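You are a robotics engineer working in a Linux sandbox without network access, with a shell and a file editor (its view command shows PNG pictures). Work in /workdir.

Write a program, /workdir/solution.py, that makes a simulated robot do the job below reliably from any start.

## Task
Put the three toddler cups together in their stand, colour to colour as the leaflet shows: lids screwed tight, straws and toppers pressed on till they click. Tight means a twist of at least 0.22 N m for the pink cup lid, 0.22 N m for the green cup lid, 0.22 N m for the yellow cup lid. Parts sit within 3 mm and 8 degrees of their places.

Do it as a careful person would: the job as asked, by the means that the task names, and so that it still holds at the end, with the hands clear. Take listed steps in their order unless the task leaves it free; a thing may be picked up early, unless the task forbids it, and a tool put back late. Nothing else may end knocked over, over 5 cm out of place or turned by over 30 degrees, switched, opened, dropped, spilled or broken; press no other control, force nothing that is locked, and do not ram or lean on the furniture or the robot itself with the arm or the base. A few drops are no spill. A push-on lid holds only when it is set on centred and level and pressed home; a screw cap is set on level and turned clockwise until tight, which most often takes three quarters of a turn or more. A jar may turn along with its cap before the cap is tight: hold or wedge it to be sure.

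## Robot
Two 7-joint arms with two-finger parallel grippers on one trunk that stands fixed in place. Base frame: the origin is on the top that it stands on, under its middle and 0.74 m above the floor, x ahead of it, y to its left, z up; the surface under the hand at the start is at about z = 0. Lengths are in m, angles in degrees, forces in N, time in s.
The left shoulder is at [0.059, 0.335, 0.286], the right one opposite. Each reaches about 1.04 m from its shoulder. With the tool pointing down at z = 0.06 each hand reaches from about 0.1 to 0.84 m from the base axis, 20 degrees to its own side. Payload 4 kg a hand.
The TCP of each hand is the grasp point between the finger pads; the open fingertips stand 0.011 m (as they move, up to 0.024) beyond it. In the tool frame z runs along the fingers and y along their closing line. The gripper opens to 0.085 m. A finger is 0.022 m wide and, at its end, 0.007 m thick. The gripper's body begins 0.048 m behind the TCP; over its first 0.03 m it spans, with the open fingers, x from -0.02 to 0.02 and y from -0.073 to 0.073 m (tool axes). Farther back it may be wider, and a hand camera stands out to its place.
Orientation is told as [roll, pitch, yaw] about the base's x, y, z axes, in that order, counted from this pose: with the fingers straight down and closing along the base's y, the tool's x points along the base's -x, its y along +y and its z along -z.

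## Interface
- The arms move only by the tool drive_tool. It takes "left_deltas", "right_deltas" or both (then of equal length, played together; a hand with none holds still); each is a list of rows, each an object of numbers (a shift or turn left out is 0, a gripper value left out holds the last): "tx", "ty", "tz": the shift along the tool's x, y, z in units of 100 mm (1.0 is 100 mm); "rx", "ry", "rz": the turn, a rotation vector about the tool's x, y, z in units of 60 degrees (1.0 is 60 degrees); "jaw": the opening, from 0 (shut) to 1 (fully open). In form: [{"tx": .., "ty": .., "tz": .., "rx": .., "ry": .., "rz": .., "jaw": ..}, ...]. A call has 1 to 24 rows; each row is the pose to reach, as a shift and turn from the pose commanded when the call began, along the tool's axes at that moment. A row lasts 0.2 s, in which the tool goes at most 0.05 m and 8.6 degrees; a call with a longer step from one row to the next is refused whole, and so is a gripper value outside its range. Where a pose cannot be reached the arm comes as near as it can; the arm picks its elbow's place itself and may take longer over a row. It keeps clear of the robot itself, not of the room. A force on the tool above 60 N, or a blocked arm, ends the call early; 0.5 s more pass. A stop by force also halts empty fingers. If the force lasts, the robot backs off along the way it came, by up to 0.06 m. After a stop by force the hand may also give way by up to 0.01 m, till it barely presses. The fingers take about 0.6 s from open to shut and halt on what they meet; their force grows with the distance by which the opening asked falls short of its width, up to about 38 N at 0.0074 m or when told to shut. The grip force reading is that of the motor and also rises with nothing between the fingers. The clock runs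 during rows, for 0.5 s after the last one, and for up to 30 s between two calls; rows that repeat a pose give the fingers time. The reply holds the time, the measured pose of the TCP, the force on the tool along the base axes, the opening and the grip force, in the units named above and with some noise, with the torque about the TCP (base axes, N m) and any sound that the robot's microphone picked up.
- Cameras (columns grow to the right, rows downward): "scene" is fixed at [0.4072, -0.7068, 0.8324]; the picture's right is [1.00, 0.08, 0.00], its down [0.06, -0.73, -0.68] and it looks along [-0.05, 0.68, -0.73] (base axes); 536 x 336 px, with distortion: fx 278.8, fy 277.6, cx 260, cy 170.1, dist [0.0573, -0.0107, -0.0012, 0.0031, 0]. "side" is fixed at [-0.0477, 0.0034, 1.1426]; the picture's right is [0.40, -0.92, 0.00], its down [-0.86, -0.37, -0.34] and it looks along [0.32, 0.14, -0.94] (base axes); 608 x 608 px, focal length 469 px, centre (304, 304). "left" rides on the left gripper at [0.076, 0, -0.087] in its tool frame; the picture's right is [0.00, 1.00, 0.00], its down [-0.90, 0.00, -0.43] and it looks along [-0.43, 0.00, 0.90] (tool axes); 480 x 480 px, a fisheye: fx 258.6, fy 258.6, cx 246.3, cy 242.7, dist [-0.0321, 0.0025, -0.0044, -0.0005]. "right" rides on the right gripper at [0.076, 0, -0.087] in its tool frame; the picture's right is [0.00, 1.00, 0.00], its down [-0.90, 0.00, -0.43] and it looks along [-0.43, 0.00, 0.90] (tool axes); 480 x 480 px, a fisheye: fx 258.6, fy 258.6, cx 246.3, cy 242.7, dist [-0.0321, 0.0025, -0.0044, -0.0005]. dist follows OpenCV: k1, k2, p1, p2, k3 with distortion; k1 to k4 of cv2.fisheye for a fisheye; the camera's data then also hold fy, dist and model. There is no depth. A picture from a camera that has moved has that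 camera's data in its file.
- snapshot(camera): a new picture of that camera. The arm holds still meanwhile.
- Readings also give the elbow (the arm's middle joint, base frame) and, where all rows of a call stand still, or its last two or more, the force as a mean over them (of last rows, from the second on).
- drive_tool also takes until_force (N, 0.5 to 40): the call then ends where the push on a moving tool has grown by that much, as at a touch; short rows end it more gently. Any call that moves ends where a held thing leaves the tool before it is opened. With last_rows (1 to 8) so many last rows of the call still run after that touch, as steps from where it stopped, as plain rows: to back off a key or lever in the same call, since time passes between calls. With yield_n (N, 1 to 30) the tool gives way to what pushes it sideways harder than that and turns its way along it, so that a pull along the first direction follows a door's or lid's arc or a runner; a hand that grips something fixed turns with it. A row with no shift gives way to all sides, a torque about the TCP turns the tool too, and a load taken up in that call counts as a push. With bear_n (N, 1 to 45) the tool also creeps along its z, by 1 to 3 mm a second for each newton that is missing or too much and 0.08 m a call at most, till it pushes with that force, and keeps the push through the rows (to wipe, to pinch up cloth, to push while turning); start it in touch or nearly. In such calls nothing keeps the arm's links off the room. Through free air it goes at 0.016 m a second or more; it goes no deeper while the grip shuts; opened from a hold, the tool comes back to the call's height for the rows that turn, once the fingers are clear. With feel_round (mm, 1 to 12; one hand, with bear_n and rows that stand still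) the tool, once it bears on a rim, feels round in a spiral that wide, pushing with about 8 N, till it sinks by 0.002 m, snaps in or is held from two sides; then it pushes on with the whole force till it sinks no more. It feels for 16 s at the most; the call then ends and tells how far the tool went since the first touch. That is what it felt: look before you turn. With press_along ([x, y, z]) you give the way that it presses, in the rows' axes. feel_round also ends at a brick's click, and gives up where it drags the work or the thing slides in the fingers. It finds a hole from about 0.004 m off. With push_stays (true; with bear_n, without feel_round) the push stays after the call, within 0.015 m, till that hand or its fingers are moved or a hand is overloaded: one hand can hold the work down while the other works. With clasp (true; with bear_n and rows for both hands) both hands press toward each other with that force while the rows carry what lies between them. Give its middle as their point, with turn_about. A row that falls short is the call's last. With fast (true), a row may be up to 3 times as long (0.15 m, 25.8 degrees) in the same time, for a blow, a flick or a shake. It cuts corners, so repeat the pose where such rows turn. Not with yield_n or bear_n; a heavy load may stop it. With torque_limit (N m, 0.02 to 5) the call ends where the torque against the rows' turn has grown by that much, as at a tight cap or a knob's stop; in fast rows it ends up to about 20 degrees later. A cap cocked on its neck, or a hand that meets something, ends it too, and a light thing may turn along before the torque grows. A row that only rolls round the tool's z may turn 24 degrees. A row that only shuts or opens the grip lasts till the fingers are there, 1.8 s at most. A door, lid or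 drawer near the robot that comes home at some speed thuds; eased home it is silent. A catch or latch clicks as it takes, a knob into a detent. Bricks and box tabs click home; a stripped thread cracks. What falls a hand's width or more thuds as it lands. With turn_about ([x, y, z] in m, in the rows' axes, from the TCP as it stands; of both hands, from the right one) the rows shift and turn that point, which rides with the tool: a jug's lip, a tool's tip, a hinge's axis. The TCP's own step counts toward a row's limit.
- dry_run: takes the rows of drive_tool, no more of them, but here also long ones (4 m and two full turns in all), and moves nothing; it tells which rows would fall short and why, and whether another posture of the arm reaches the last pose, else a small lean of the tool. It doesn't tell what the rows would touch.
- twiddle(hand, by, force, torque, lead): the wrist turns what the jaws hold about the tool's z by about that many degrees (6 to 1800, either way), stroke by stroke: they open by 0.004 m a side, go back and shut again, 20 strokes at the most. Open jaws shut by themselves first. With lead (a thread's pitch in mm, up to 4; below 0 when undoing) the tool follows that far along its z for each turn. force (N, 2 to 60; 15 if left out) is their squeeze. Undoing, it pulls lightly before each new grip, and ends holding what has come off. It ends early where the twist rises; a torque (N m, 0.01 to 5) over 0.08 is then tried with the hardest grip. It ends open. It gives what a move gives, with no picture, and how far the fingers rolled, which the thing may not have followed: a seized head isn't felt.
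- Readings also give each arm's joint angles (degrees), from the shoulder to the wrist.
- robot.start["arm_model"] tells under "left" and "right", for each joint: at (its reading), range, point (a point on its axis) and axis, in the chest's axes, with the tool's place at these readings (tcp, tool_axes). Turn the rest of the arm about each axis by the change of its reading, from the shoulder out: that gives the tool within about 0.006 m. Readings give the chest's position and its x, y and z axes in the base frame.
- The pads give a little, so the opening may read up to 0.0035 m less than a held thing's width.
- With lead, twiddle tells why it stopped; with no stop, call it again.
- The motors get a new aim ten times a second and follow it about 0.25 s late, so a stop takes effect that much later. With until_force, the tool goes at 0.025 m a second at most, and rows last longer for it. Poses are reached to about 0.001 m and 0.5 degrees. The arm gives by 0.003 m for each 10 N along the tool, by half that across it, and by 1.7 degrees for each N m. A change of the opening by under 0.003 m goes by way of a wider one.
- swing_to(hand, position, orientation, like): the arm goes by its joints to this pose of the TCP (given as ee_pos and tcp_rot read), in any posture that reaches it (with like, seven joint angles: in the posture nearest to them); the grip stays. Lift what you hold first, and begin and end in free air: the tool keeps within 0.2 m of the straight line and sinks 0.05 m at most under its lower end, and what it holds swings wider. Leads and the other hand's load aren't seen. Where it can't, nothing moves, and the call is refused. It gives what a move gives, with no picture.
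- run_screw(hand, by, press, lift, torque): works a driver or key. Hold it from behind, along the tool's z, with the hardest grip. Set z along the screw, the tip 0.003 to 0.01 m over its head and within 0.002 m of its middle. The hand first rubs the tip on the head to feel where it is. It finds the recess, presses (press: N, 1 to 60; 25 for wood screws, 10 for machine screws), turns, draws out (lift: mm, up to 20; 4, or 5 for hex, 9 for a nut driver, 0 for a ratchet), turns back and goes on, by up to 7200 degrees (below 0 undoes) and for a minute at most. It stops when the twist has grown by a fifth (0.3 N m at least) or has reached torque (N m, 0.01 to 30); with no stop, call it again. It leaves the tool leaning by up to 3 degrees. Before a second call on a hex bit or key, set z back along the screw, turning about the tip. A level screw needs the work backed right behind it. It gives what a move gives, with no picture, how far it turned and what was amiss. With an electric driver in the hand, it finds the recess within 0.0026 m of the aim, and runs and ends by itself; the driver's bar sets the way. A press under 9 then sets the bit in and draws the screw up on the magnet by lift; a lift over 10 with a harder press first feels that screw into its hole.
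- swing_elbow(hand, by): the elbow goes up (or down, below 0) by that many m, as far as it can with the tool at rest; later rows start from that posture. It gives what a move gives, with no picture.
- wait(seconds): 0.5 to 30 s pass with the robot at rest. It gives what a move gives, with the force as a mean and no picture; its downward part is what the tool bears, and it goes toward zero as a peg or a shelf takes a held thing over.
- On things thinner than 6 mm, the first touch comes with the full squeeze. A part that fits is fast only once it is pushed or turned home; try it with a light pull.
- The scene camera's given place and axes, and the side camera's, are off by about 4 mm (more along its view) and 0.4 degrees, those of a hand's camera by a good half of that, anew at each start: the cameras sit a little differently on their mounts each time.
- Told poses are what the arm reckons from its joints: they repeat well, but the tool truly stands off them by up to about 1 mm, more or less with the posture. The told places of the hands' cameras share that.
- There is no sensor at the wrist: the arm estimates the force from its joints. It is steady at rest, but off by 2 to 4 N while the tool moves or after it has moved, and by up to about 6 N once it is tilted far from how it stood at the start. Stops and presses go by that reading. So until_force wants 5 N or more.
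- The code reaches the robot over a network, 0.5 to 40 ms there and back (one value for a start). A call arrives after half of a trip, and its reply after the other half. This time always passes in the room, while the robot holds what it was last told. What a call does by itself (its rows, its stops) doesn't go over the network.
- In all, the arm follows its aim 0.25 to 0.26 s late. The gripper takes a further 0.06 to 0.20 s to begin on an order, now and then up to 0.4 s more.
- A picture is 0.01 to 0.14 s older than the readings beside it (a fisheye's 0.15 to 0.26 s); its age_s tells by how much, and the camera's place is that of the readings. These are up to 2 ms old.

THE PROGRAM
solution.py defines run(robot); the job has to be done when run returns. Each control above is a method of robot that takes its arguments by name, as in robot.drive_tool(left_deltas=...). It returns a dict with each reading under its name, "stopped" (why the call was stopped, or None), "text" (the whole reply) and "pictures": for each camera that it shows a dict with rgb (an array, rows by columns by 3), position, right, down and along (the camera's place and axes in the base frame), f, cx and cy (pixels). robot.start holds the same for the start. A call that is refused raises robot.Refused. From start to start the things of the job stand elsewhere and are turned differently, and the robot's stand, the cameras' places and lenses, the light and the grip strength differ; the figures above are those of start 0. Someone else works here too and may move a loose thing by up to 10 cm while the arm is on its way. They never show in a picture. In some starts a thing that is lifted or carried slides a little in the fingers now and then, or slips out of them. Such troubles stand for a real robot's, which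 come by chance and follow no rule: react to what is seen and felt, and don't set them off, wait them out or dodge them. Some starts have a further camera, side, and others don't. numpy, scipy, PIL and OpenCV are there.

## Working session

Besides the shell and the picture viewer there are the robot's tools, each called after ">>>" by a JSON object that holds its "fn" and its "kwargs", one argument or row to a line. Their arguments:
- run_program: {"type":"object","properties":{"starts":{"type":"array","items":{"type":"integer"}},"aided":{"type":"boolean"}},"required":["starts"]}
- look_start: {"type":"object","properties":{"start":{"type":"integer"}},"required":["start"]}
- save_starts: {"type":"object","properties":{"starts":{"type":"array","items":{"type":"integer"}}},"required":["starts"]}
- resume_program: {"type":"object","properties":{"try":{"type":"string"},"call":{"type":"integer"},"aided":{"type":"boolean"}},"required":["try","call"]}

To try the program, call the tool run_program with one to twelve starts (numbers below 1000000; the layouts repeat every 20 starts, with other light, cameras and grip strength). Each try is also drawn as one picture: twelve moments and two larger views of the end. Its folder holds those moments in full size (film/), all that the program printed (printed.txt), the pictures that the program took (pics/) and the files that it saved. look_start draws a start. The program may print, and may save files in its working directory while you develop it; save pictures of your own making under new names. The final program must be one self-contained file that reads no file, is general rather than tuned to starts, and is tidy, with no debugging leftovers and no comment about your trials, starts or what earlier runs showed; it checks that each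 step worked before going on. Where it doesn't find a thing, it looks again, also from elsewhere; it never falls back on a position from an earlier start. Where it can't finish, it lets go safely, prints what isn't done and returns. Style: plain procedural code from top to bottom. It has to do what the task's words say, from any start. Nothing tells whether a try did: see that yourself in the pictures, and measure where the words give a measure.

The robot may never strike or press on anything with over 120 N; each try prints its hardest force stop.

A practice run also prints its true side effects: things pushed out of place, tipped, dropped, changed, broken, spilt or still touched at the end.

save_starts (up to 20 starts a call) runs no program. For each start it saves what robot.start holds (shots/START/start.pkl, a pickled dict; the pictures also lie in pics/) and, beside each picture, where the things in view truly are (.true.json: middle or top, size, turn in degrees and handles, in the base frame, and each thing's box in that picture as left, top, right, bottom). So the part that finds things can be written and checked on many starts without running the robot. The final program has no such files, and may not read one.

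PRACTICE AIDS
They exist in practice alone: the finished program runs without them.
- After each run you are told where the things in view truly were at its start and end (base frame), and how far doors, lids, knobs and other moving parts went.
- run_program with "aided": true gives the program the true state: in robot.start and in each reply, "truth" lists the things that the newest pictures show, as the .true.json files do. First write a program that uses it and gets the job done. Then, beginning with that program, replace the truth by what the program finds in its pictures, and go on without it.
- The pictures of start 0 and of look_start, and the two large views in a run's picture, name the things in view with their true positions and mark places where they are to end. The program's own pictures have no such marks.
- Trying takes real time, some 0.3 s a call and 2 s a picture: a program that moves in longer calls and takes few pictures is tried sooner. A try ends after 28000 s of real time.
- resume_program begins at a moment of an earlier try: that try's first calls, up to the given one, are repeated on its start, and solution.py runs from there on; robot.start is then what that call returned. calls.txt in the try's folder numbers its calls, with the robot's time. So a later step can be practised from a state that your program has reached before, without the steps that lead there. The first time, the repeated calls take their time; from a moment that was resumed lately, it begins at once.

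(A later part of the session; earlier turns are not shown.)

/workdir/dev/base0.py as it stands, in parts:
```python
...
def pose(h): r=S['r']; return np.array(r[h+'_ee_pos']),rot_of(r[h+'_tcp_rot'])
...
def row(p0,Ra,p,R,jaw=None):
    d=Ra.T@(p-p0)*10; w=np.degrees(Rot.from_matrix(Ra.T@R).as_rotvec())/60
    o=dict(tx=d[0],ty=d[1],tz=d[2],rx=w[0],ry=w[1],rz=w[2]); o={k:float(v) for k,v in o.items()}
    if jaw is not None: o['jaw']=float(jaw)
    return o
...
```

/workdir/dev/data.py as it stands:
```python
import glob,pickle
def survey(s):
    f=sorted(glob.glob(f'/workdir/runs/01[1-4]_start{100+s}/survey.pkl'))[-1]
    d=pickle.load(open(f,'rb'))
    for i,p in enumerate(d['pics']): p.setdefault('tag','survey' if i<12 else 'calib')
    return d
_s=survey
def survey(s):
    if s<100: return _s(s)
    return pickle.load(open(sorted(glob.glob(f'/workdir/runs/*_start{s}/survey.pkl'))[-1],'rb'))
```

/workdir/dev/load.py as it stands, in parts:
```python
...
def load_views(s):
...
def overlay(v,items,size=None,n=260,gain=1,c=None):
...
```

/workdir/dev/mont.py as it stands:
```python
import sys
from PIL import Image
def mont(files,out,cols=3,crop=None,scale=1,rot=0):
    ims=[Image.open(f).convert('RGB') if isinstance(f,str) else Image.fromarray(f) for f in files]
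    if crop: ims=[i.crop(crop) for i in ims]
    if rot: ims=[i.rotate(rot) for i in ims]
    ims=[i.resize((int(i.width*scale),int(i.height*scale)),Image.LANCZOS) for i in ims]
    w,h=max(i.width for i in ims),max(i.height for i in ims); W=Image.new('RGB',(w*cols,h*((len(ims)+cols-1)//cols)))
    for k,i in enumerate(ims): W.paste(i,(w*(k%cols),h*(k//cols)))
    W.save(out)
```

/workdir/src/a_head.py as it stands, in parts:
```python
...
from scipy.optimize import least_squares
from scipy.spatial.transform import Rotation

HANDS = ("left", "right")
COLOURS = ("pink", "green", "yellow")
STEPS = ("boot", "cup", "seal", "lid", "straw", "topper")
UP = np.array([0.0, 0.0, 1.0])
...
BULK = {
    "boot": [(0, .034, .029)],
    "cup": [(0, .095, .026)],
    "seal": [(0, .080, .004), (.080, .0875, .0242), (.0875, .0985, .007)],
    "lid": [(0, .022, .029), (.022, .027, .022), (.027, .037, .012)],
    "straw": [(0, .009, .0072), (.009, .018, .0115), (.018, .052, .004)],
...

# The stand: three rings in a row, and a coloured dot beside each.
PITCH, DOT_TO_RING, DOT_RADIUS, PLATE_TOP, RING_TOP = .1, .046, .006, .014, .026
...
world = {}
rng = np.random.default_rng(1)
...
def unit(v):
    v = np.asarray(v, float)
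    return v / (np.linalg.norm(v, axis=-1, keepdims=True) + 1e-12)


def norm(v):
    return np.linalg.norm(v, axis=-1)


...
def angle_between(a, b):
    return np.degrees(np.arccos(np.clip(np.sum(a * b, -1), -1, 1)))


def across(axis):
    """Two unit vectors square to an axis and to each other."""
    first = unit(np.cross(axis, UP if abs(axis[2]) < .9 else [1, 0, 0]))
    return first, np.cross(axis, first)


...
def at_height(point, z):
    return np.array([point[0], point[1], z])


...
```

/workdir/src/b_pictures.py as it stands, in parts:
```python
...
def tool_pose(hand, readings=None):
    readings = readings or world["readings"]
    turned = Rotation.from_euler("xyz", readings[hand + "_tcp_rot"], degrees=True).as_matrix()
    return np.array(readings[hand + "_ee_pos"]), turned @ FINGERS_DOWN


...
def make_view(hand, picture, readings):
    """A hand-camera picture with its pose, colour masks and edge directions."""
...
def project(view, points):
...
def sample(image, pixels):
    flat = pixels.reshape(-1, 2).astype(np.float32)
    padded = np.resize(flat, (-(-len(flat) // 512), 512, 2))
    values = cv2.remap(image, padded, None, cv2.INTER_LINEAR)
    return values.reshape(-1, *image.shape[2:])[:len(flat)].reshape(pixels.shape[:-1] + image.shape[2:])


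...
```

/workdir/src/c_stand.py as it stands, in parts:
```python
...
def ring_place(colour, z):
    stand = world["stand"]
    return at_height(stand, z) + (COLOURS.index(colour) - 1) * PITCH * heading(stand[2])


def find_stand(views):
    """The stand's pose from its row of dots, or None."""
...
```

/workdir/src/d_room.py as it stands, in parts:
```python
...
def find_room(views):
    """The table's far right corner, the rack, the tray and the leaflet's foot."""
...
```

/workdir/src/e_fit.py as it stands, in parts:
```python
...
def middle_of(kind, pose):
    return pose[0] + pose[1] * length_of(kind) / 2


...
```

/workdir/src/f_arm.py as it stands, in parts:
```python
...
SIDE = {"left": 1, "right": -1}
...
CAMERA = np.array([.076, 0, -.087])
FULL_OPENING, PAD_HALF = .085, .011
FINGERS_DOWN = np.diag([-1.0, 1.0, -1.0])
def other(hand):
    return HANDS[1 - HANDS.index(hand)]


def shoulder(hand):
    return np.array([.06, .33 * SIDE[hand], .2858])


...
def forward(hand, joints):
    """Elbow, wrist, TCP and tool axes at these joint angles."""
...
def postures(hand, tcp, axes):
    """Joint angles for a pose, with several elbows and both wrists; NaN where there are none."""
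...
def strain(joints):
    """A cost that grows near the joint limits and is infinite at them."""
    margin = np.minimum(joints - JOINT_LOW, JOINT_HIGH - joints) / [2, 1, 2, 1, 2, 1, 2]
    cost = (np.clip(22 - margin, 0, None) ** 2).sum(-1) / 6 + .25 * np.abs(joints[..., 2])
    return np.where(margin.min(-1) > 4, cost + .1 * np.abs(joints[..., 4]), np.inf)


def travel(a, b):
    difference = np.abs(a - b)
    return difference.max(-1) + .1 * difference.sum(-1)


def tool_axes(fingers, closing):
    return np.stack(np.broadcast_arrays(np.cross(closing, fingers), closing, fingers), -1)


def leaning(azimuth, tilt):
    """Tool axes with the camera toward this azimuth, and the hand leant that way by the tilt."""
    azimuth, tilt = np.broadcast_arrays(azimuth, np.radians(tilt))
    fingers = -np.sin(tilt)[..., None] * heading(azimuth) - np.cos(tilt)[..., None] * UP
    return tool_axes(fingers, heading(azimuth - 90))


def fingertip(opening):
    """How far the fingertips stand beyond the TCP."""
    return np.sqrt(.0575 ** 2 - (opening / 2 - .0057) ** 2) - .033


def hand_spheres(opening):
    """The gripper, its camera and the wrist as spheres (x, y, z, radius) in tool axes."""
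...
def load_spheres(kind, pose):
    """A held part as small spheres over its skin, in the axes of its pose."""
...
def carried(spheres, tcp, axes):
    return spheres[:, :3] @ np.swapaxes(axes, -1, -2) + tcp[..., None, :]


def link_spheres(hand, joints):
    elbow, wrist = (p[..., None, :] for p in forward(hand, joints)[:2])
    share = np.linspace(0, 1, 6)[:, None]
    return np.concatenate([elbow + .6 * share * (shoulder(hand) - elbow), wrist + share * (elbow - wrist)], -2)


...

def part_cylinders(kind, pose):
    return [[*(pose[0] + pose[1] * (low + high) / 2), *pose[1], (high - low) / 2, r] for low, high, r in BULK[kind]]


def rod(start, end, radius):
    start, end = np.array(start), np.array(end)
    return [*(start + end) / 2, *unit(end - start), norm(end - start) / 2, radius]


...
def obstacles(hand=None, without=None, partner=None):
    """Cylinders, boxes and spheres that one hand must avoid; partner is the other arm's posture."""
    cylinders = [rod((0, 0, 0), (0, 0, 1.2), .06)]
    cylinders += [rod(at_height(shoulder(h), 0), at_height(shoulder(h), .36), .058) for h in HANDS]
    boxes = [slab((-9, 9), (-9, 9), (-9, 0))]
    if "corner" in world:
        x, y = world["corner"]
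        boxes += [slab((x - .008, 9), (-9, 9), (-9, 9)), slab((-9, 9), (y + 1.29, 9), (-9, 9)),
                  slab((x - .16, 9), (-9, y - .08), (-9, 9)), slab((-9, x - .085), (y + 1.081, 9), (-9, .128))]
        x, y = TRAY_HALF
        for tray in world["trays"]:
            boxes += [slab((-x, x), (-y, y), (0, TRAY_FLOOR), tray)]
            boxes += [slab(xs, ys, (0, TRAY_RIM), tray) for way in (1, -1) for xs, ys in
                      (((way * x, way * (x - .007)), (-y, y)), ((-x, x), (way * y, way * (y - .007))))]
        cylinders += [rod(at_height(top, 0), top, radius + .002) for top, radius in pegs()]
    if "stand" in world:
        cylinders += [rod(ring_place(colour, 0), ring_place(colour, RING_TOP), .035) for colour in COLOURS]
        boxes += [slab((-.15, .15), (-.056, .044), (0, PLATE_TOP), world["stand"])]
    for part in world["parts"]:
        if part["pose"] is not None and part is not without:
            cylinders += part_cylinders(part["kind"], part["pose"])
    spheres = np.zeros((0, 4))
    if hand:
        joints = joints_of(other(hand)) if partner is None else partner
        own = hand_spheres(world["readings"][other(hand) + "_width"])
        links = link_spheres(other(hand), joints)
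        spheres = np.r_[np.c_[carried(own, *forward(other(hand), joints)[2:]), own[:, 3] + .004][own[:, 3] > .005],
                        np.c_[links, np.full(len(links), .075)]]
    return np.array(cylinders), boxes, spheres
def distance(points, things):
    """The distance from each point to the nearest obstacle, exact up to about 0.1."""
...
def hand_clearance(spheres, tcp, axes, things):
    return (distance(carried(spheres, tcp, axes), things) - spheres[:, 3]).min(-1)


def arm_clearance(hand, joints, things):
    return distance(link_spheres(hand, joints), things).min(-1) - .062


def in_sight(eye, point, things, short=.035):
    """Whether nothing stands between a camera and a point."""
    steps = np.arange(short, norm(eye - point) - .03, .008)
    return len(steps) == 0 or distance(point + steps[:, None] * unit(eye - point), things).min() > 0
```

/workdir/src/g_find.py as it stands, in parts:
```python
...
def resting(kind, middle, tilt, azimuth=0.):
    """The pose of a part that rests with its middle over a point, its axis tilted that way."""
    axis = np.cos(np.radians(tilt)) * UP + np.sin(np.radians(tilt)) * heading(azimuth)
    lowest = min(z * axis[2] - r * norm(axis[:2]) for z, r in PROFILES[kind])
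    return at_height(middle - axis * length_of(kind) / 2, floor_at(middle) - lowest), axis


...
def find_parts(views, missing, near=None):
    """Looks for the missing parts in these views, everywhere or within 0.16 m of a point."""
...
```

```bash
cd /workdir && df -h . | tail -1; ls runs/015_start120/pics | head -5; head -12 runs/015_start120/calls.txt | cut -c1-200
cat > src/h_move.py <<'E'
# ---------------------------------------------------------------- moving
# Whatever goes wrong on the way raises RuntimeError; the main loop recovers from it.

def command(name, **arguments):
    reply = getattr(world["robot"], name)(**arguments)
    if "left_ee_pos" in reply:
        world["readings"] = reply
    reason = reply.get("stopped") or ""
    if reason and "asked" not in reason:
        raise RuntimeError(reason)
    return reply


def joints_of(hand):
    return np.array(world["readings"][hand + "_joint angles"])


def opening_of(hand):
    return world["readings"][hand + "_width"]


def look(hand):
    command("wait", seconds=.5)
    return make_view(hand, command("snapshot", camera=hand)["pictures"][hand], world["readings"])


def set_opening(hand, opening):
    command("drive_tool", **{hand + "_deltas": [{"jaw": float(min(1, opening / FULL_OPENING))}]})


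def drive(hand, tcp, axes, step=.02, **options):
    """Moves the tool in a straight line, by this step a row."""
    start, start_axes = tool_pose(hand)
    shift, twist = (tcp - start) @ start_axes, Rotation.from_matrix(start_axes.T @ axes).as_rotvec(degrees=True)
    count = int(np.clip(np.ceil(max(norm(shift) / step, norm(twist) / 4)), 1, 24))
    rows = [dict(zip(("tx", "ty", "tz", "rx", "ry", "rz"), (np.r_[shift / .1, twist / 60] * (k + 1) / count).tolist()))
            for k in range(count)]
    return command("drive_tool", **{hand + "_deltas": rows}, **options)


def roll(hand, degrees, step, **options):
    """Turns the tool about its own axis, clockwise as seen from the wrist."""
    count = int(np.clip(np.ceil(abs(degrees) / step), 1, 24))
    rows = [{"rz": float(degrees / 60 * (k + 1) / count)} for k in range(count)]
    return command("drive_tool", **{hand + "_deltas": rows}, **options)


def align(hand, tcp, axes):
    """Brings the tool exactly to a pose close by."""
    for _ in range(3):
        here, here_axes = tool_pose(hand)
        if norm(here - tcp) < .00025 and angle_between(here_axes.T, axes.T).max() < .2:
            return
        drive(hand, tcp, axes)


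def hand_shape(hand):
    """The hand and what it holds, as spheres in tool axes."""
    loads = [load_spheres(part["kind"], part["in hand"]) for part in world["parts"] if part.get("holder") == hand]
    return np.concatenate([hand_spheres(opening_of(hand))] + loads)


def swing_is_clear(hand, start, end, offset, spheres, things):
    """Whether the arm can go from one posture to another; offset is the model's error at the first."""
    share = np.linspace(0, 1, int(travel(start, end) / 1.5) + 4)[:, None]
    joints = start + share * (end - start)
    tcp, axes = forward(hand, joints)[2:]
    tcp = tcp + (1 - share) * offset
    if norm(np.cross(tcp - tcp[0], unit(tcp[-1] - tcp[0]))).max() > .16 or tcp[:, 2].min() < tcp[[0, -1], 2].min() - .035:
        return False
    gone = np.r_[0, np.cumsum(norm(np.diff(carried(spheres[-1:], tcp, axes)[:, 0], axis=0)) + norm(np.diff(tcp, axis=0)))] / 2
    for room, margin in ((hand_clearance(spheres, tcp, axes, things), .02), (arm_clearance(hand, joints, things), .005)):
        needed = np.minimum(room[0] + .15 * gone, room[-1] + .15 * (gone[-1] - gone)) - .002
        if (room < np.minimum(needed, margin)).any():
            return False
    return True


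def nearest_posture(hand, tcp, axes, like):
    """The easiest posture for a pose, coming from another; and its cost, infinite if there is none."""
    options = postures(hand, tcp, axes)
    cost = np.nan_to_num(strain(options) + travel(options, like), nan=np.inf, posinf=np.inf)
    best = cost.argmin(-1)[..., None]
    return np.take_along_axis(options, best[..., None], -2)[..., 0, :], cost.min(-1)


def route(hand, goal, barred):
    """Postures to swing through, one after another, from here to the goal."""
    start, spheres, things = joints_of(hand), hand_shape(hand), obstacles(hand)
    offset = tool_pose(hand)[0] - forward(hand, start)[2]
    if not barred and swing_is_clear(hand, start, goal, offset, spheres, things):
        return [goal]
    stops = [nearest_posture(hand, forward(hand, end)[2] + lift * UP, forward(hand, end)[3], end)[0]
             for end in (start, goal) for lift in (.03, .07, .12, .2)]
    stops += list(start + rng.uniform(-.1, 1.1, (400, 1)) * (goal - start) + rng.normal(0, 18, (400, 7)))
    stops = np.array(stops)
    stops = stops[np.isfinite(strain(stops))]
    room = hand_clearance(spheres, *forward(hand, stops)[2:], things)
    roomy = (room > np.where(np.arange(len(stops)) < 8, .008, .04)) & (arm_clearance(hand, stops, things) > .005)
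    nodes = np.r_[[start, goal], stops[roomy][:50]]
    cost = travel(nodes[:, None], nodes[None]) + 15
    cost[0, 1] = np.inf
    clear = set()
    for _ in range(600):
        before = dijkstra(cost, indices=0, return_predecessors=True)[1]
        path = [1]
        while path[0] > 0:
            path.insert(0, before[path[0]])
        if path[0] < 0:
            break
        for a, b in zip(path, path[1:]):
            if (a, b) not in clear and not swing_is_clear(hand, nodes[a], nodes[b], offset * (a == 0), spheres, things):
                cost[a, b] = cost[b, a] = np.inf
                break
            clear.add((a, b))
        else:
            return nodes[path[1:]]
    raise RuntimeError("there is no clear way for the arm")


def go(hand, tcp, axes, like=None):
    """Swings the arm to a pose in free air, along a clear way."""
    goal, cost = nearest_posture(hand, tcp, axes, joints_of(hand) if like is None else like)
    if not np.isfinite(cost):
        raise RuntimeError("a pose is out of reach")
    if travel(goal, joints_of(hand)) < 8 and norm(tcp - tool_pose(hand)[0]) < .002:
        return
    for refusals in range(4):
        try:
            for joints in route(hand, goal, refusals > 0):
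                position, turned = forward(hand, joints)[2:]
                command("swing_to", hand=hand, position=position.tolist(), like=joints.tolist(),
                        orientation=Rotation.from_matrix(turned @ FINGERS_DOWN).as_euler("xyz", degrees=True).tolist())
            return
        except world["robot"].Refused:
            continue
    raise RuntimeError("the arm refuses to swing there")


def parked(hand):
    """The pose and posture in which an arm waits."""
    tcp, axes = np.array([.29, .5 if hand == "left" else -.42, .34]), leaning(0, 0)
    return tcp, axes, postures(hand, tcp, axes)[0]


def park(hand):
    go(hand, *parked(hand))
E
cat > src/i_plan.py <<'E'
# ---------------------------------------------------------------- choosing grips and viewpoints

def grips_of(kind):
    """Ways to hold a part, best first: its pose in tool axes, its width there, and a cost."""
    grips = []
    for low, high, width, cost in HOLDS[kind]:
        tip = fingertip(width)
        corners = np.array([(x, 0, tip - z) for x in (-PAD_HALF, PAD_HALF) for z in (0, .02)])
        for lean in np.arange(-135, 136, 15):
            axis = np.array([np.sin(np.radians(lean)), 0, -np.cos(np.radians(lean))])
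            for aside, depth in ((0, .007), (-.006, .004), (.006, .004)) if lean else ((0, .007),):
                anchor = np.array([aside, 0, tip - depth])
                for extra in (0, .005):
                    foot = anchor - axis * (low + extra + ((anchor - corners) @ axis).max())
                    line = foot + np.arange(low, high, .001)[:, None] * axis
                    bite = np.sum((np.abs(line[:, 0]) < PAD_HALF - .0005) & (line[:, 2] < tip - .0005))
                    ball = foot + .026 * axis
                    if bite >= 7 and (kind != "topper" or abs(ball[0]) < .007 and ball[2] < tip - .004):
                        grips.append({"in hand": (foot, axis), "width": width, "cost": cost + .5 * abs(lean)
                                      + 10 * (lean != 0) + 2 * max(0, 14 - bite) + 1000 * (extra + abs(aside))})
    return sorted(grips, key=lambda grip: grip["cost"])


def tool_on(pose, in_hand, closing):
    """The tool's pose when it holds a part at this pose, with its closing line as near to this as can be."""
    def frame(axis, line):
        line = unit(line - axis * (line @ axis)[..., None])
        return tool_axes(axis, line)

    axes = frame(pose[1], np.asarray(closing, float)) @ frame(in_hand[1], np.array([0, 1., 0])).T
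    return pose[0] - axes @ in_hand[0], axes


def crowding(spheres, tcp, axes, things):
    """A cost that grows as the hand nears anything, and is infinite where it touches."""
    room = distance(carried(spheres, tcp, axes), things) - spheres[:, 3]
    return np.where(room.min(-1) > 0, (np.clip(1 - room / .012, 0, 1) ** 2).sum(-1) * 8, np.inf)


def stances(hand, kind, pose, grip, rise, things):
    """The ways for one hand to stand at a part with this grip, come up to it and rise from it."""
    first, second = across(pose[1])
    round_ = np.radians(np.arange(0, 360, 15))[:, None]
    tcp, axes = tool_on(pose, grip["in hand"], np.cos(round_) * first + np.sin(round_) * second)
    fingers = axes[:, :, 2]
    ends = [tcp, tcp - STAND_OFF * fingers, tcp + rise * UP]
    joints = [postures(hand, end, axes) for end in ends]
    cost = np.max([strain(q) for q in joints], 0) + .5 * angle_between(fingers, -UP)[:, None]
    cost[fingers[:, 2] > -.1] = np.inf
    usable = np.isfinite(cost).any(1)
    if not usable.any():
        return None
    tcp, axes, fingers, cost, joints = tcp[usable], axes[usable], fingers[usable], cost[usable], joints[0][usable]
    shut = hand_spheres(grip["width"])
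    tight = np.max([crowding(shut, tcp + share * rise * UP, axes, things) for share in (0, .5, 1)], 0)
    openings = np.minimum(grip["width"] + np.array([.018, .009]), FULL_OPENING)
    wide = [np.max([crowding(hand_spheres(opening), tcp - back * STAND_OFF * fingers, axes, things)
                    for back in (0, .3, 1)], 0) + extra for opening, extra in zip(openings, (0, 12))]
    cost = cost + np.maximum(tight, np.min(wide, 0))[:, None]
    i, k = np.nonzero(np.isfinite(cost))
    room = arm_clearance(hand, joints[i, k], things) if len(i) else np.zeros(0)
    i, k, room = i[room > 0], k[room > 0], room[room > 0]
    if not len(i):
        return None
    return {"closing": axes[i, :, 1], "joints": joints[i, k], "opening": openings[np.argmin(wide, 0)][i],
            "cost": cost[i, k] + 800 * np.clip(.04 - room, 0, 1)}


def plan_carry(part, goal, rise, hands=HANDS):
    """The best hand, grip and two stances for taking a part to a goal pose; or None."""
    kind, best = part["kind"], None
    things = {hand: obstacles(hand, part, parked(other(hand))[2]) for hand in hands}
    for grip in grips_of(kind):
        if best and grip["cost"] > best["grip"]["cost"] + min(45, best["cost"]):
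            break
        body = np.array(part_cylinders(kind, grip["in hand"])), [], np.zeros((0, 4))
        if hand_clearance(hand_spheres(grip["width"] + .009), np.zeros(3), np.eye(3), body) < -.0005:
            continue
        for hand in hands:
            pick = stances(hand, kind, part["pose"], grip, LIFT, things[hand])
            put = pick and stances(hand, kind, goal, grip, rise, things[hand])
            if not put:
                continue
            if kind == "lid":
                put["cost"] += .4 * np.clip(SIDE[hand] * put["joints"][:, 6] + 40, 0, None)
            cost = (grip["cost"] + (pick["cost"] + .1 * travel(pick["joints"], joints_of(hand)))[:, None]
                    + put["cost"] + .2 * travel(pick["joints"][:, None], put["joints"]))
            i, j = np.unravel_index(cost.argmin(), cost.shape)
            if not best or cost[i, j] < best["cost"]:
                best = {"hand": hand, "grip": grip, "cost": cost[i, j], "goal": goal,
                        "pick": {key: values[i] for key, values in pick.items()},
                        "put": {key: values[j] for key, values in put.items()}}
    return best


def viewpoint(hand, target, axes, like, aside=0., without=None):
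    """Where the tool, turned this way, best stands for its camera to look down on a point from close by."""
    spheres, things = hand_shape(hand), obstacles(hand)
    slant, sideways, far = np.meshgrid(np.radians([-22, -12, 0, 10, 22, 32]), [-.3, -.15, 0, .15, .3],
                                       np.arange(.14, .33, .02))
    rays = unit(np.stack([-np.sin(slant), sideways, np.cos(slant)], -1)).reshape(-1, 3)
    far = far.ravel()
    tcp = target - (far[:, None] * rays + CAMERA) @ axes.T
    joints, effort = nearest_posture(hand, tcp, axes, like)
    cost = 600 * far + .5 * angle_between(rays @ axes.T, -UP) + 60 * np.abs(np.abs(sideways.ravel()) - aside) + .3 * effort
    own = np.zeros((0, 8)), [], spheres[spheres[:, 2] > -.05] + [0, 0, 0, .015]
    screens = obstacles(hand, without)
    for k in np.argsort(cost):
        if (np.isfinite(cost[k]) and hand_clearance(spheres, tcp[k], axes, things) > .018
                and arm_clearance(hand, joints[k], things) > .005
                and in_sight(CAMERA, CAMERA + far[k] * rays[k], own, .01)
                and in_sight(tcp[k] + axes @ CAMERA, target, screens)):
            return tcp[k], axes, joints[k]
    return None
E
python3 - <<'E'
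s=open('/workdir/src/a_head.py').read()
s=s.replace('from scipy.spatial.transform','from scipy.sparse.csgraph import dijkstra\nfrom scipy.spatial.transform')
s=s.replace('''# The stand: three''','''# Where the pads may hold a part: from height, to height, the width there, and a cost.
HOLDS = {
    "boot": [(.015, .034, .058, 0)],
    "cup": [(.056, .095, .050, 0)],
    "seal": [(.0887, .0985, .014, 0)],
    "lid": [(.004, .020, .058, 0), (.029, .037, .024, 40)],
    "straw": [(.0195, .052, .008, 0)],
    "topper": [(.017, .036, .028, 0)],
}
STAND_OFF, LIFT = .05, .05

# Heights in the stand: of a part's foot when seated, when it first can catch, and when it hangs clear.
SEATED = {"boot": .014, "cup": .018, "seal": .029, "lid": .101, "straw": .129, "topper": .167}
ENTRY = {"boot": .026, "cup": .048, "seal": .033, "lid": .1165, "straw": .138, "topper": .181}
HOVER = {"boot": .042, "cup": .064, "seal": .129, "lid": .144, "straw": .154, "topper": .197}

# The stand: three''')
open('/workdir/src/a_head.py','w').write(s)
s=open('/workdir/src/f_arm.py').read()
s=s.replace('''            cylinders += part_cylinders(part["kind"], part["pose"])''','''            cylinders += part_cylinders(part["kind"], part["pose"], .002 * (not part.get("seated")))''')
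s=s.replace('''def part_cylinders(kind, pose):
    return [[*(pose[0] + pose[1] * (low + high) / 2), *pose[1], (high - low) / 2, r] for low, high, r in BULK[kind]]''','''def part_cylinders(kind, pose, margin=0.):
    return [rod(pose[0] + pose[1] * (low - margin), pose[0] + pose[1] * (high + margin), r + margin)
            for low, high, r in BULK[kind]]''')
open('/workdir/src/f_arm.py','w').write(s)
E
cat > dev/u14.py <<'E'
exec(open('dev/load.py').read())
for s in map(int,sys.argv[1:]):
    d,V=load_views(s); V=[v for v in V if v['tag']=='survey']
    world['stand']=find_stand(V); find_room(V)
    world['parts']=[dict(kind=k,colour=c,pose=None) for k in STEPS for c in COLOURS]
    find_parts(V,world['parts']); world.pop('debug')
    pickle.dump(world,open(f'v/world{s}.pkl','wb'))
E
export OMP_NUM_THREADS=1 OPENBLAS_NUM_THREADS=1; (python3 dev/u14.py 0 1 2 3 4 5 6 7 8 9 > v/o1.txt 2>&1 &  python3 dev/u14.py 10 11 12 13 14 15 16 17 18 19 > v/o2.txt 2>&1; wait); cat v/o1.txt v/o2.txt
cat > dev/u15.py <<'E'
exec(open('dev/load.py').read())
for s in map(int,sys.argv[1:]):
    world.clear(); world.update(pickle.load(open(f'v/world{s}.pkl','rb')))
    world['readings']={**{h+'_width':.085 for h in HANDS},**{h+'_joint angles':parked(h)[2] for h in HANDS}}
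    out=[]; t0=time.time()
    for p in world['parts']:
        k=p['kind']; goal=(ring_place(p['colour'],SEATED[k]),UP)
        if p['pose'][1][2]<-.9: p['pose']=resting(k,middle_of(k,p['pose']),0)
        P=plan_carry(p,goal,HOVER[k]-SEATED[k])
        if P: 
            a=P['grip']['in hand'][1]; out.append(f"{k[:2]}:{P['hand'][0]}{P['cost']:.0f}"+(f"/{np.degrees(np.arctan2(a[0],-a[2])):.0f}" if a[2]>-.999 else '')+('n' if P['grip']['width']==.024 else ''))
        else: out.append(f"{k[:2]}:NONE{middle_of(k,p['pose'])[:2].round(2)}")
        p.update(pose=goal,seated=True)
    print(s,f'{time.time()-t0:.0f}s',' '.join(out),flush=True)
E
timeout 250 python3 dev/u15.py 0 3
```

```text
/dev/vda        252G  2.7G   79G   4% /
000_left.json
000_left.png
000_right.json
000_right.png
000_scene.json
1 6.4 s swing_to
2 14.9 s swing_to
3 16.6 s swing_to
4 17.7 s wait
5 17.7 s snapshot
6 20.0 s swing_to
7 21.1 s wait
8 21.1 s snapshot
9 22.6 s swing_to
10 23.6 s wait
11 23.7 s snapshot
12 27.0 s swing_to
0 62s bo:r80/15 bo:l108 bo:r134/30 cu:r78/-15 cu:l59 cu:l61 se:l154/-60 se:l148/-60 se:r187/-15 li:l119n li:l117n li:l123 st:l88/-15 st:l92/15 st:r64 to:l92/-15 to:l58 to:r160/45
3 58s bo:r70 bo:r88 bo:l135 cu:l56 cu:l65 cu:l112/-15 se:l175/-60 se:r180/-30 se:NONE[ 0.44 -0.47] li:r157/-15 li:r135n li:r161n st:l145/-45 st:l93/15 st:r86 to:r72 to:r55 to:r85/-15
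```

```bash
cd /workdir && cat > dev/u16.py <<'E'
exec(open('dev/load.py').read())
s=int(sys.argv[1])
world.clear(); world.update(pickle.load(open(f'v/world{s}.pkl','rb')))
world['readings']={**{h+'_width':.085 for h in HANDS},**{h+'_joint angles':parked(h)[2] for h in HANDS}}
print([parked(h)[2] for h in HANDS], {k:len(grips_of(k)) for k in STEPS})
for p in world['parts']:
    k=p['kind']; goal=(ring_place(p['colour'],SEATED[k]),UP); g=grips_of(k)[0]; o=f"{k} {p['pose'][0].round(2)} g{g['cost']:.0f}"
    for h in HANDS:
        T=obstacles(h,p,parked(other(h))[2])
        for pose,rise in ((p['pose'],LIFT),(goal,HOVER[k]-SEATED[k])):
            S=stances(h,k,pose,g,rise,T)
            if S is None: o+=f' | {h[0]} none'; continue
            i=S['cost'].argmin(); q=S['joints'][i]; tcp,ax=tool_on(pose,g['in hand'],S['closing'][i])
            o+=f" | {h[0]} {S['cost'][i]:.0f} st{strain(q):.0f} cr{crowding(hand_spheres(g['width']),tcp,ax,T):.0f} arm{arm_clearance(h,q,T)*1000:.0f} j4={q[3]:.0f}"
    print(o); p.update(pose=goal,seated=True)
E
python3 dev/u16.py 0
```

```text
[array([-36.4692,  -3.1578,   0.    , 103.5066,   0.    ,  79.6512,  36.4692]), array([-21.3706,  -8.6   ,   0.    , 108.1914,   0.    ,  80.4086,  21.3706])] {'boot': 104, 'cup': 110, 'seal': 27, 'lid': 101, 'straw': 110, 'topper': 37}
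boot [0.25 0.38 0.  ] g0 | l none | l 90 st25 cr45 arm16 j4=135 | r none | r 58 st0 cr45 arm24 j4=60
boot [0.25 0.55 0.  ] g0 | l 47 st26 cr0 arm14 j4=136 | l 67 st0 cr45 arm13 j4=124 | r none | r 64 st0 cr45 arm16 j4=81
boot [0.15 0.51 0.  ] g0 | l none | l 68 st0 cr45 arm12 j4=110 | r none | r 67 st0 cr45 arm13 j4=96
cup [0.14 0.26 0.  ] g0 | l none | l 29 st15 cr0 arm22 j4=132 | r none | r 15 st0 cr0 arm21 j4=58
cup [0.34 0.54 0.  ] g0 | l 19 st0 cr0 arm16 j4=122 | l 18 st0 cr0 arm17 j4=122 | r none | r 21 st0 cr0 arm14 j4=79
cup [0.46 0.45 0.  ] g0 | l 22 st0 cr0 arm13 j4=110 | l 21 st0 cr0 arm13 j4=108 | r none | r 22 st0 cr0 arm12 j4=94
seal [ 0.58 -0.38  0.  ] g10 | l none | l 44 st5 cr30 arm28 j4=129 | r none | r 47 st0 cr30 arm19 j4=54
seal [ 0.34 -0.44  0.  ] g10 | l none | l 43 st0 cr30 arm23 j4=118 | r none | r 51 st0 cr30 arm13 j4=76
seal [ 0.21 -0.27  0.01] g10 | l none | l 49 st0 cr30 arm16 j4=105 | r 101 st12 cr13 arm20 j4=122 | r 52 st0 cr30 arm13 j4=91
lid [ 0.33 -0.26  0.  ] g0 | l 45 st0 cr36 arm29 j4=56 | l 72 st9 cr53 arm26 j4=130 | r 89 st32 cr36 arm14 j4=137 | r 69 st0 cr53 arm19 j4=56
lid [ 0.38 -0.1   0.  ] g0 | l 55 st0 cr36 arm16 j4=87 | l 68 st0 cr53 arm21 j4=120 | r 58 st0 cr36 arm12 j4=117 | r 74 st0 cr53 arm13 j4=77
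lid [ 0.22 -0.03  0.  ] g0 | l 58 st0 cr36 arm12 j4=116 | l 73 st0 cr53 arm15 j4=106 | r 61 st3 cr36 arm13 j4=127 | r 75 st0 cr53 arm12 j4=92
straw [ 0.59 -0.24  0.  ] g0 | l none | l 11 st1 cr2 arm30 j4=126 | r none | r 20 st0 cr2 arm17 j4=51
straw [ 0.3  -0.35  0.  ] g0 | l none | l 14 st0 cr2 arm26 j4=116 | r none | r 24 st0 cr2 arm12 j4=73
straw [ 0.43 -0.33  0.  ] g0 | l none | l 20 st0 cr2 arm18 j4=102 | r 22 st0 cr0 arm13 j4=119 | r 24 st0 cr2 arm13 j4=89
topper [0.46 0.59 0.  ] g0 | l none | l 7 st0 cr0 arm32 j4=122 | r none | r 19 st0 cr0 arm17 j4=47
topper [0.4  0.57 0.  ] g0 | l 23 st0 cr1 arm12 j4=111 | l 10 st0 cr0 arm28 j4=112 | r none | r 22 st0 cr0 arm12 j4=70
topper [0.14 0.58 0.  ] g0 | l none | l 16 st0 cr0 arm20 j4=99 | r none | r 21 st0 cr0 arm14 j4=85
```

```bash
cd /workdir && python3 - <<'E'
s=open('src/i_plan.py').read()
a=s.index('def crowding'); b=s.index('def stances')
s=s[:a]+'''def split_at(things, point):
    """Obstacles as two sets: what lies flat or stands right under a point, and the rest."""
    cylinders, boxes, spheres = things
    under = norm(cylinders[:, :2] - point[:2]) < .008
    flat = [box for box in boxes if box[0][2] + box[1][2] < RING_TOP]
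    tall = [box for box in boxes if box[0][2] + box[1][2] >= RING_TOP]
    return (cylinders[under], flat, spheres[:0]), (cylinders[~under], tall, spheres)


def crowding(spheres, tcp, axes, support, hazards):
    """A cost that grows as the hand nears a hazard, and is infinite where it touches anything."""
    points = carried(spheres, tcp, axes)
    room = distance(points, hazards) - spheres[:, 3]
    free = (room.min(-1) > 0) & ((distance(points, support) - spheres[:, 3]).min(-1) > 0)
    return np.where(free, 10 * (np.clip(1 - room / .012, 0, 1) ** 2).sum(-1), np.inf)


'''+s[b:]
s=s.replace('''    shut = hand_spheres(grip["width"])
    tight = np.max([crowding(shut, tcp + share * rise * UP, axes, things) for share in (0, .5, 1)], 0)''','''    shut, sets = hand_spheres(grip["width"]), split_at(things, pose[0])
    tight = np.max([crowding(shut, tcp + share * rise * UP, axes, *sets) for share in (0, .5, 1)], 0)''')
s=s.replace('STAND_OFF * fingers, axes, things)','STAND_OFF * fingers, axes, *sets)')
open('src/i_plan.py','w').write(s)
s=open('src/f_arm.py').read()
s=s.replace('elbow + .6 * share * (shoulder(hand) - elbow)','elbow + .5 * share * (shoulder(hand) - elbow)')
open('src/f_arm.py','w').write(s)
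s=open('src/a_head.py').read()
s=s.replace('[(.0887, .0985, .014, 0)]','[(.0887, .0985, .014, 0), (.05, .078, .008, 20)]')
s=s.replace('(.029, .037, .024, 40)','(.029, .037, .024, 60)')
open('src/a_head.py','w').write(s)
E
export OMP_NUM_THREADS=1 OPENBLAS_NUM_THREADS=1; (timeout 550 python3 dev/u15.py 0 1 2 3 4 5 6 7 8 9 > v/o1.txt 2>&1 &  timeout 550 python3 dev/u15.py 10 11 12 13 14 15 16 17 18 19 > v/o2.txt 2>&1; wait); cat v/o1.txt v/o2.txt | sed 's/bo:\|cu:\|li:\|st:\|to://g; s/se:/S/g'
```

```text
0 46s r54/15 l53 l104/-15 r64/-15 l22 l18 Sl124/-60 Sr119/30 Sr135/-15 l42 r18 l20 r62/-15 r64/-15 r19 l60/-15 l26 r141/45
1 59s l60/-15 l70/-15 l53 l49 l61/15 l45/-15 SNONE[ 0.53 -0.32] Sl144/-60 Sl155/-75 r50 l100/-15 l28 r66/-15 r62/-15 l35 l36 r30 l21
2 49s r30 r25 l73/-15 l15 l21 l22 Sr122 Sl183/60 Sr147/75 r64/-15 l73/15 r83/-15 r42 l70 r29 r67/-15 r33 r33
3 69s r30 r40 l90 r17 l25 l68/-15 Sr138/-60 Sr136/-30 SNONE[ 0.44 -0.47] r67/-15 r51 r86/-15 r112/-45 l64/-15 r64/-15 r48 r47 r58/-15
4 60s l57/-15 l29 l86/-15 l56 l18 l25 Sl126/-30 Sr113/-15 Sr151/15 r31 r16 r67/-15 l66/-15 r65/-15 l26 r62/-15 l102/-30 l73/-30
5 65s l39 l22 r57/-15 r74/15 r50 l64/-15 SNONE[ 0.19 -0.58] Sr195/-60 Sl185/-60 l101/-15 l33 r64/-15 r24 l86/30 l16 r16 r62/-15 r59/-15
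6 45s l40 l77/-30 l27 l17 l65/-15 l20 Sl133/-75 Sr140/-15 Sr147/75 r91/-15 r24 r18 r47 NONE[ 0.08 -0.24] r17 l44 r19 r29
7 39s l31 l15 l28 l14 l55/-15 l21 Sr125/-60 Sl125/-15 Sl151/-60 r61/-15 r53 l73/-15 l24 r24 r20 l67/-15 l61/-15 r22
8 53s r42 l66/-15 l29 l46/-15 l27 l74/-15 Sl143/-75 Sr109/30 Sr28 l100/-15 r20 l24 l68/-15 r59/-15 r57/-15 l75/-30 l56 r30
9 37s l53/-15 l52 l56/-15 l42 l62/-15 l25 SNONE[ 0.52 -0.17] Sr127/45 Sr206/-75 l49 l24 r48 l28 r17 l36 l78/-15 l22 r69/15
10 42s l31 r23 l26 l51/-15 l49 l78/-15 Sr131/-60 Sl181/-60 Sr209/-75 l53 r31 l43 l20 r71/-15 r46 l15 l83/-30 r30
11 38s r46 l65/15 l89/-30 l52 l21 l22 Sl143 Sr116/30 Sr143/-75 r62 r33 l28 l74/-15 r82/-30 r25 l24 l18 l68
12 51s r107/15 r25 r62/-15 l13 r35 l69 Sr113/-15 Sr165/-75 Sr128/30 r71/-15 r33 l33 l29 r92/-30 l32 r30 r30 r59
13 65s r21 r36 l51 l15 l63/-15 l25 Sr101/15 Sl136/-45 SNONE[ 0.49 -0.41] r93/-30 l63/15 l32 l37 l81/-15 r59/-15 r81/-15 r38 r46
14 57s l80/-15 l53 l54 r34 l40 l57 Sl107/-15 Sr151/-60 Sr158/-60 r68/-15 r33 r19 r35 r159/-30 r17 l41 l23 l44
15 56s l56 r39 l59 l14 r31 l32 Sr133/-15 Sr140/30 Sr142/-60 r64/-15 r26 l52 r32 r69/-15 r42 r24 r75/15 l46
16 53s l46 l60/-15 l27 l63/-15 l69/-15 l19 Sr181/75 Sr86 Sr155/-75 l79/-15 l34 l28 r64/-15 r20 r14 r90/30 l92 r25
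17 46s l51 l43 l103 l69/-15 l24 l23 Sr131/45 SNONE[ 0.51 -0.26] Sr149/60 r66/-15 r22 l25 NONE[ 0.41 -0.11] l18 l17 r19 r36 l92/-30
18 46s l55/-15 l36 l31 l75/-15 l21 r63/-15 Sr128/45 Sr198/-75 Sr136/-60 r30 l37 r64/-15 l42 l20 l16 l61/-15 r68/15 r27
19 49s r42 r27 l65/-15 l56/15 l21 l65/-15 Sl118/-15 Sr174/-60 Sr134/-60 r33 l63 r62/-15 r37 r68/-15 l31 r53 r24 r21
```

```bash
cd /workdir && python3 - <<'E'
s=open('src/i_plan.py').read()
s=s.replace('''"""Ways to hold a part, best first: its pose in tool axes, its width there, and a cost."""''','''"""Ways to hold a part: its pose in tool axes, its width there, the hand's lean and a cost."""''')
s=s.replace('''                        grips.append({"in hand": (foot, axis), "width": width, "cost": cost + .5 * abs(lean)
                                      + 10 * (lean != 0) + 2 * max(0, 14 - bite) + 1000 * (extra + abs(aside))})
    return sorted(grips, key=lambda grip: grip["cost"])
''','''                        grips.append({"in hand": (foot, axis), "width": width, "lean": abs(lean),
                                      "cost": cost + 2 * max(0, 14 - bite) + 1000 * (extra + abs(aside))})
    return grips


def tilt_cost(degrees):
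    return .6 * degrees + .008 * degrees ** 2
''')
s=s.replace('+ .5 * angle_between(fingers, -UP)[:, None]','+ tilt_cost(angle_between(fingers, -UP))[:, None]')
s=s.replace('''    for grip in grips_of(kind):
        if best and grip["cost"] > best["grip"]["cost"] + min(45, best["cost"]):
            break
''','''
    def least_cost(grip):
        return grip["cost"] + sum(tilt_cost(abs(angle_between(pose[1], UP) - grip["lean"])) for pose in (part["pose"], goal))

    for grip in sorted(grips_of(kind), key=least_cost):
        if least_cost(grip) > (best["cost"] - 20 if best else 260):
            break
''')
open('src/i_plan.py','w').write(s)
s=open('src/f_arm.py').read()
s=s.replace('at_height(shoulder(h), .36), .058)','at_height(shoulder(h), .36), .054)')
open('src/f_arm.py','w').write(s)
E
export OMP_NUM_THREADS=1 OPENBLAS_NUM_THREADS=1; (timeout 550 python3 dev/u15.py 0 1 2 3 5 > v/o1.txt 2>&1 &  timeout 550 python3 dev/u15.py 6 9 13 14 17 > v/o2.txt 2>&1; wait); cat v/o1.txt v/o2.txt | sed 's/bo:\|cu:\|li:\|st:\|to://g; s/se:/S/g'
cat > dev/u17.py <<'E'
exec(open('dev/load.py').read())
ims=[]
for s,xy in ((6,(.08,-.24)),(17,(.41,-.11)),(1,(.53,-.32)),(5,(.19,-.58)),(9,(.52,-.17)),(13,(.49,-.41)),(17,(.51,-.26)),(3,(.44,-.47))):
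    d,V=load_views(s); world.update(pickle.load(open(f'v/world{s}.pkl','rb'))); m=np.array([*xy,.02])
    v=sorted([v for v in V if sample(v['clear'],project(v,m))>.5 and v['tag']=='survey'],key=lambda v:norm(v['eye']-m))[0]
    ims.append(overlay(v,[(p['kind'],p['pose']) for p in world['parts'] if norm(p['pose'][0]-m)<.12],size=.24,n=380,c=m))
mont(ims,'v/a.png',cols=4)
E
python3 dev/u17.py
```

```text
0 11s r43/15 l53 l94/-15 r52/-15 l22 l18 Sl124/-60 Sl120/-60 Sr167/-15 l42 r18 l20 r51/-15 r53/-15 r19 l49/-15 l26 r146/45
1 12s l49/-15 l59/-15 l49/15 l48/-15 l50/15 l34/-15 SNONE[ 0.53 -0.32] Sl145/-60 Sl161/-75 r50 l83/-15 l28 r55/-15 r51/-15 l34 l36 r30 l21
2 12s r30 r25 l62/-15 l15 l21 l22 Sr139/-60 Sl199/60 Sr152/75 r54/-15 l62/15 r72/-15 r42 l57/15 r29 r56/-15 r33 r33
3 16s r30 r40 l90/15 r17 l25 l57/-15 Sr136/-60 Sr146/-45 SNONE[ 0.44 -0.47] r56/-15 r49/-15 r75/-15 l113/-15 l53/-15 r54/-15 r48 r43 r47/-15
5 11s l39 l22 r46/-15 r63/15 l42/-15 l53/-15 SNONE[ 0.19 -0.58] Sr210/-60 Sl193/-60 l85/-15 l33 r53/-15 r24 l77/-15 l16 r16 r51/-15 r48/-15
6 13s l40 l67/-15 l27 l17 l54/-15 l20 Sr134/60 Sr168/-15 Sr153/75 r80/-15 r24 r18 r47 NONE[ 0.08 -0.24] r17 l36/-15 r19 r29
9 9s l42/-15 l52 l45/-15 l42 l51/-15 l25 SNONE[ 0.52 -0.17] Sr126/45 Sr214/-75 l49 l24 r48/15 l28 r17 l33 l68/-15 l22 r58/15
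13 11s r21 r36 l51/15 l15 l52/-15 l25 Sr121/15 Sl135/-45 SNONE[ 0.49 -0.41] r83/-15 l52/15 l32 l37 l70/-15 r48/-15 r63/15 r38 r43
14 11s l69/-15 l45/-15 l49/-15 r34 l40 l49/15 Sl113/-45 Sr172/-60 Sr159/-60 r57/-15 r33 r19 r35 r169/60 r17 l41 l23 l44/-15
17 13s l51 l43 l103 l58/-15 l24 l23 Sr133/45 SNONE[ 0.51 -0.26] Sr156/60 r55/-15 r22 l25 NONE[ 0.41 -0.11] l18 l17 r19 r32 l87/-30
```

View /workdir/v/a.png

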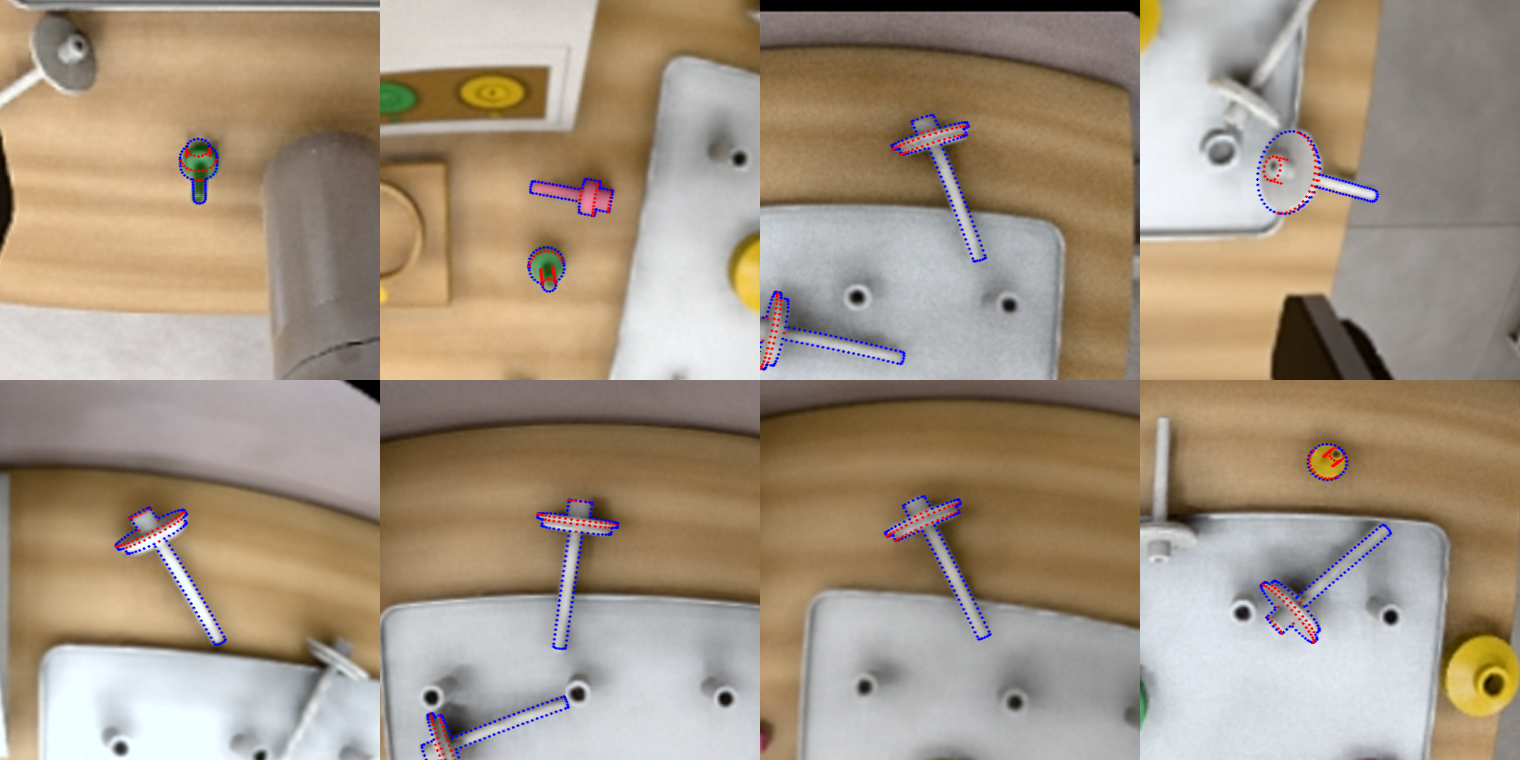

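```bash
cd /workdir; cat dev/exp4.py | head -50; cut -c1-170 runs/008_start28/printed.txt | head -30; grep -h -i "bear\|felt\|feel" runs/00*/printed.txt | head -5 | cut -c1-400
```

```text
def run(robot):
    init(robot); kinit(robot.start); out=[]; truth={}
    def shot(h):
        r=call('snapshot',camera=h); P=dict(r['pictures'][h]); P['read']={k:v for k,v in r.items() if k.startswith(('left_','right_'))}; P['hand']=h; out.append(P)
        for t in r['truth']: truth[(t['name'],round(t['centre'][0],2),round(t['centre'][1],2))]=t
    def sw(h,p,R):
        q=[x for x in iks(h,p,R,sws=(0,))]
        if not q or abs(q[0][2])>90:
            sg=1 if h=='left' else -1; j1=-sg*np.degrees(np.arctan2(p[1]-0.33*sg,p[0]-0.06)); q=[np.array([j1,-10,0,115,0,75,0])]
        call('swing_to',hand=h,position=[float(x) for x in p],orientation=[float(x) for x in rpy_of(R)],like=[float(x) for x in q[0]])
    t=time.time()
    sw('right',[0.39,-0.42,0.3],tool(180))
    for x,y in ((0.39,0.52),(0.39,0.30),(0.39,0.09),(0.25,0.09),(0.27,0.30),(0.25,0.52)):
        sw('left',[x,y,0.27],tool(180)); shot('left')
    for x,y in ((0.39,-0.42),(0.39,-0.26),(0.39,-0.08),(0.25,-0.08),(0.27,-0.26),(0.27,-0.42)):
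        sw('right',[x,y,0.27],tool(180)); shot('right')
    st=[t for t in truth.values() if 'stand' in t['name']][0]; c=st['centre']
    for yaw in (-60,-180,60+0):
        sw('right',[c[0]-0.02,c[1],0.18],tool(yaw)); shot('right')
    pickle.dump(dict(pics=out,truth=list(truth.values()),start={k:v for k,v in robot.start.items()}),open('survey.pkl','wb'))
    print(time.time()-t)
left 217.8 [0.3165, 0.1611, 0.0763] [-0.4, -59.6, -89.7] F [-0.3, 0.0, -1.8] T [-0.13, -0.11, 0.11] w 0.0512 23.4 [-27.7, 53.2, -8.7, 138.0, -73.7, 49.4, 9.5]
right 220.3 [0.3193, 0.1552, 0.1387] [-0.8, 0.4, -160.1] F [-1.2, -7.5, 23.2] T [0.38, -0.13, 0.3] w 0.0564 23.1 [61.6, 40.5, 0.2, 79.5, -0.5, 59.1, -41.3]
-160.1 -89.7 F [-1.5, -7.5, 22.7] Tz 0.11 0.26 [] cup 76 lid -1 rel 77
0.49 [] | -162.4 -90.3 F [-1.7, -8.7, 20.1] Tz 0.45 -0.11 [] cup 76 lid -2 rel 78
0.51 [] | -165.4 -90.1 F [-1.7, -8.7, 21.6] Tz 0.5 -0.33 [] cup 76 lid -2 rel 78
0.57 [] | -168.3 -90.8 F [-1.6, -7.9, 24.2] Tz 0.62 -0.49 [] cup 75 lid -3 rel 78
0.86 [] | -170.8 -91.1 F [1.0, -9.4, 24.2] Tz 0.76 -0.47 [] cup 75 lid -5 rel 80
0.88 [] | -173.6 -91.1 F [1.5, -7.8, 21.4] Tz 0.74 -0.47 [] cup 74 lid -6 rel 80
0.93 [] | -176.5 -91.3 F [-0.1, -6.4, 22.7] Tz 0.91 -0.74 [] cup 74 lid -7 rel 81
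0.93 [] | -179.6 -91.4 F [1.8, -8.0, 22.0] Tz 0.93 -0.73 [] cup 73 lid -8 rel 81
0.89 [] | 177.6 -91.4 F [1.5, -6.6, 26.7] Tz 0.82 -0.61 [] cup 73 lid -8 rel 81
0.88 [] | 174.6 -91.3 F [2.7, -10.6, 25.2] Tz 0.8 -0.48 [] cup 72 lid -9 rel 81
0.94 [] | 171.3 -91.5 F [4.7, -10.2, 24.9] Tz 0.82 -0.46 [] cup 72 lid -10 rel 82
0.79 [] | 168.2 -91.3 F [3.3, -11.3, 25.3] Tz 0.71 -0.39 [] cup 72 lid -10 rel 82
0.82 [] | 165.1 -91.7 F [5.7, -11.1, 24.9] Tz 0.82 -0.42 [] cup 72 lid -10 rel 82
0.98 [] | 162.3 -91.8 F [6.4, -13.3, 25.3] Tz 0.9 -0.56 [] cup 72 lid -11 rel 83
0.31 [] | 158.2 -90.7 F [4.0, -12.5, 25.0] Tz 0.35 -0.05 [] cup 73 lid -10 rel 83
158.4 -89.5 F [-0.3, -3.6, -1.8] Tz -0.01 0.2 [] cup 74 lid -9 rel 83
158.4 -90.4 F [-0.6, -3.7, -1.7] Tz -0.02 0.14 [] cup 73 lid -10 rel 83
```

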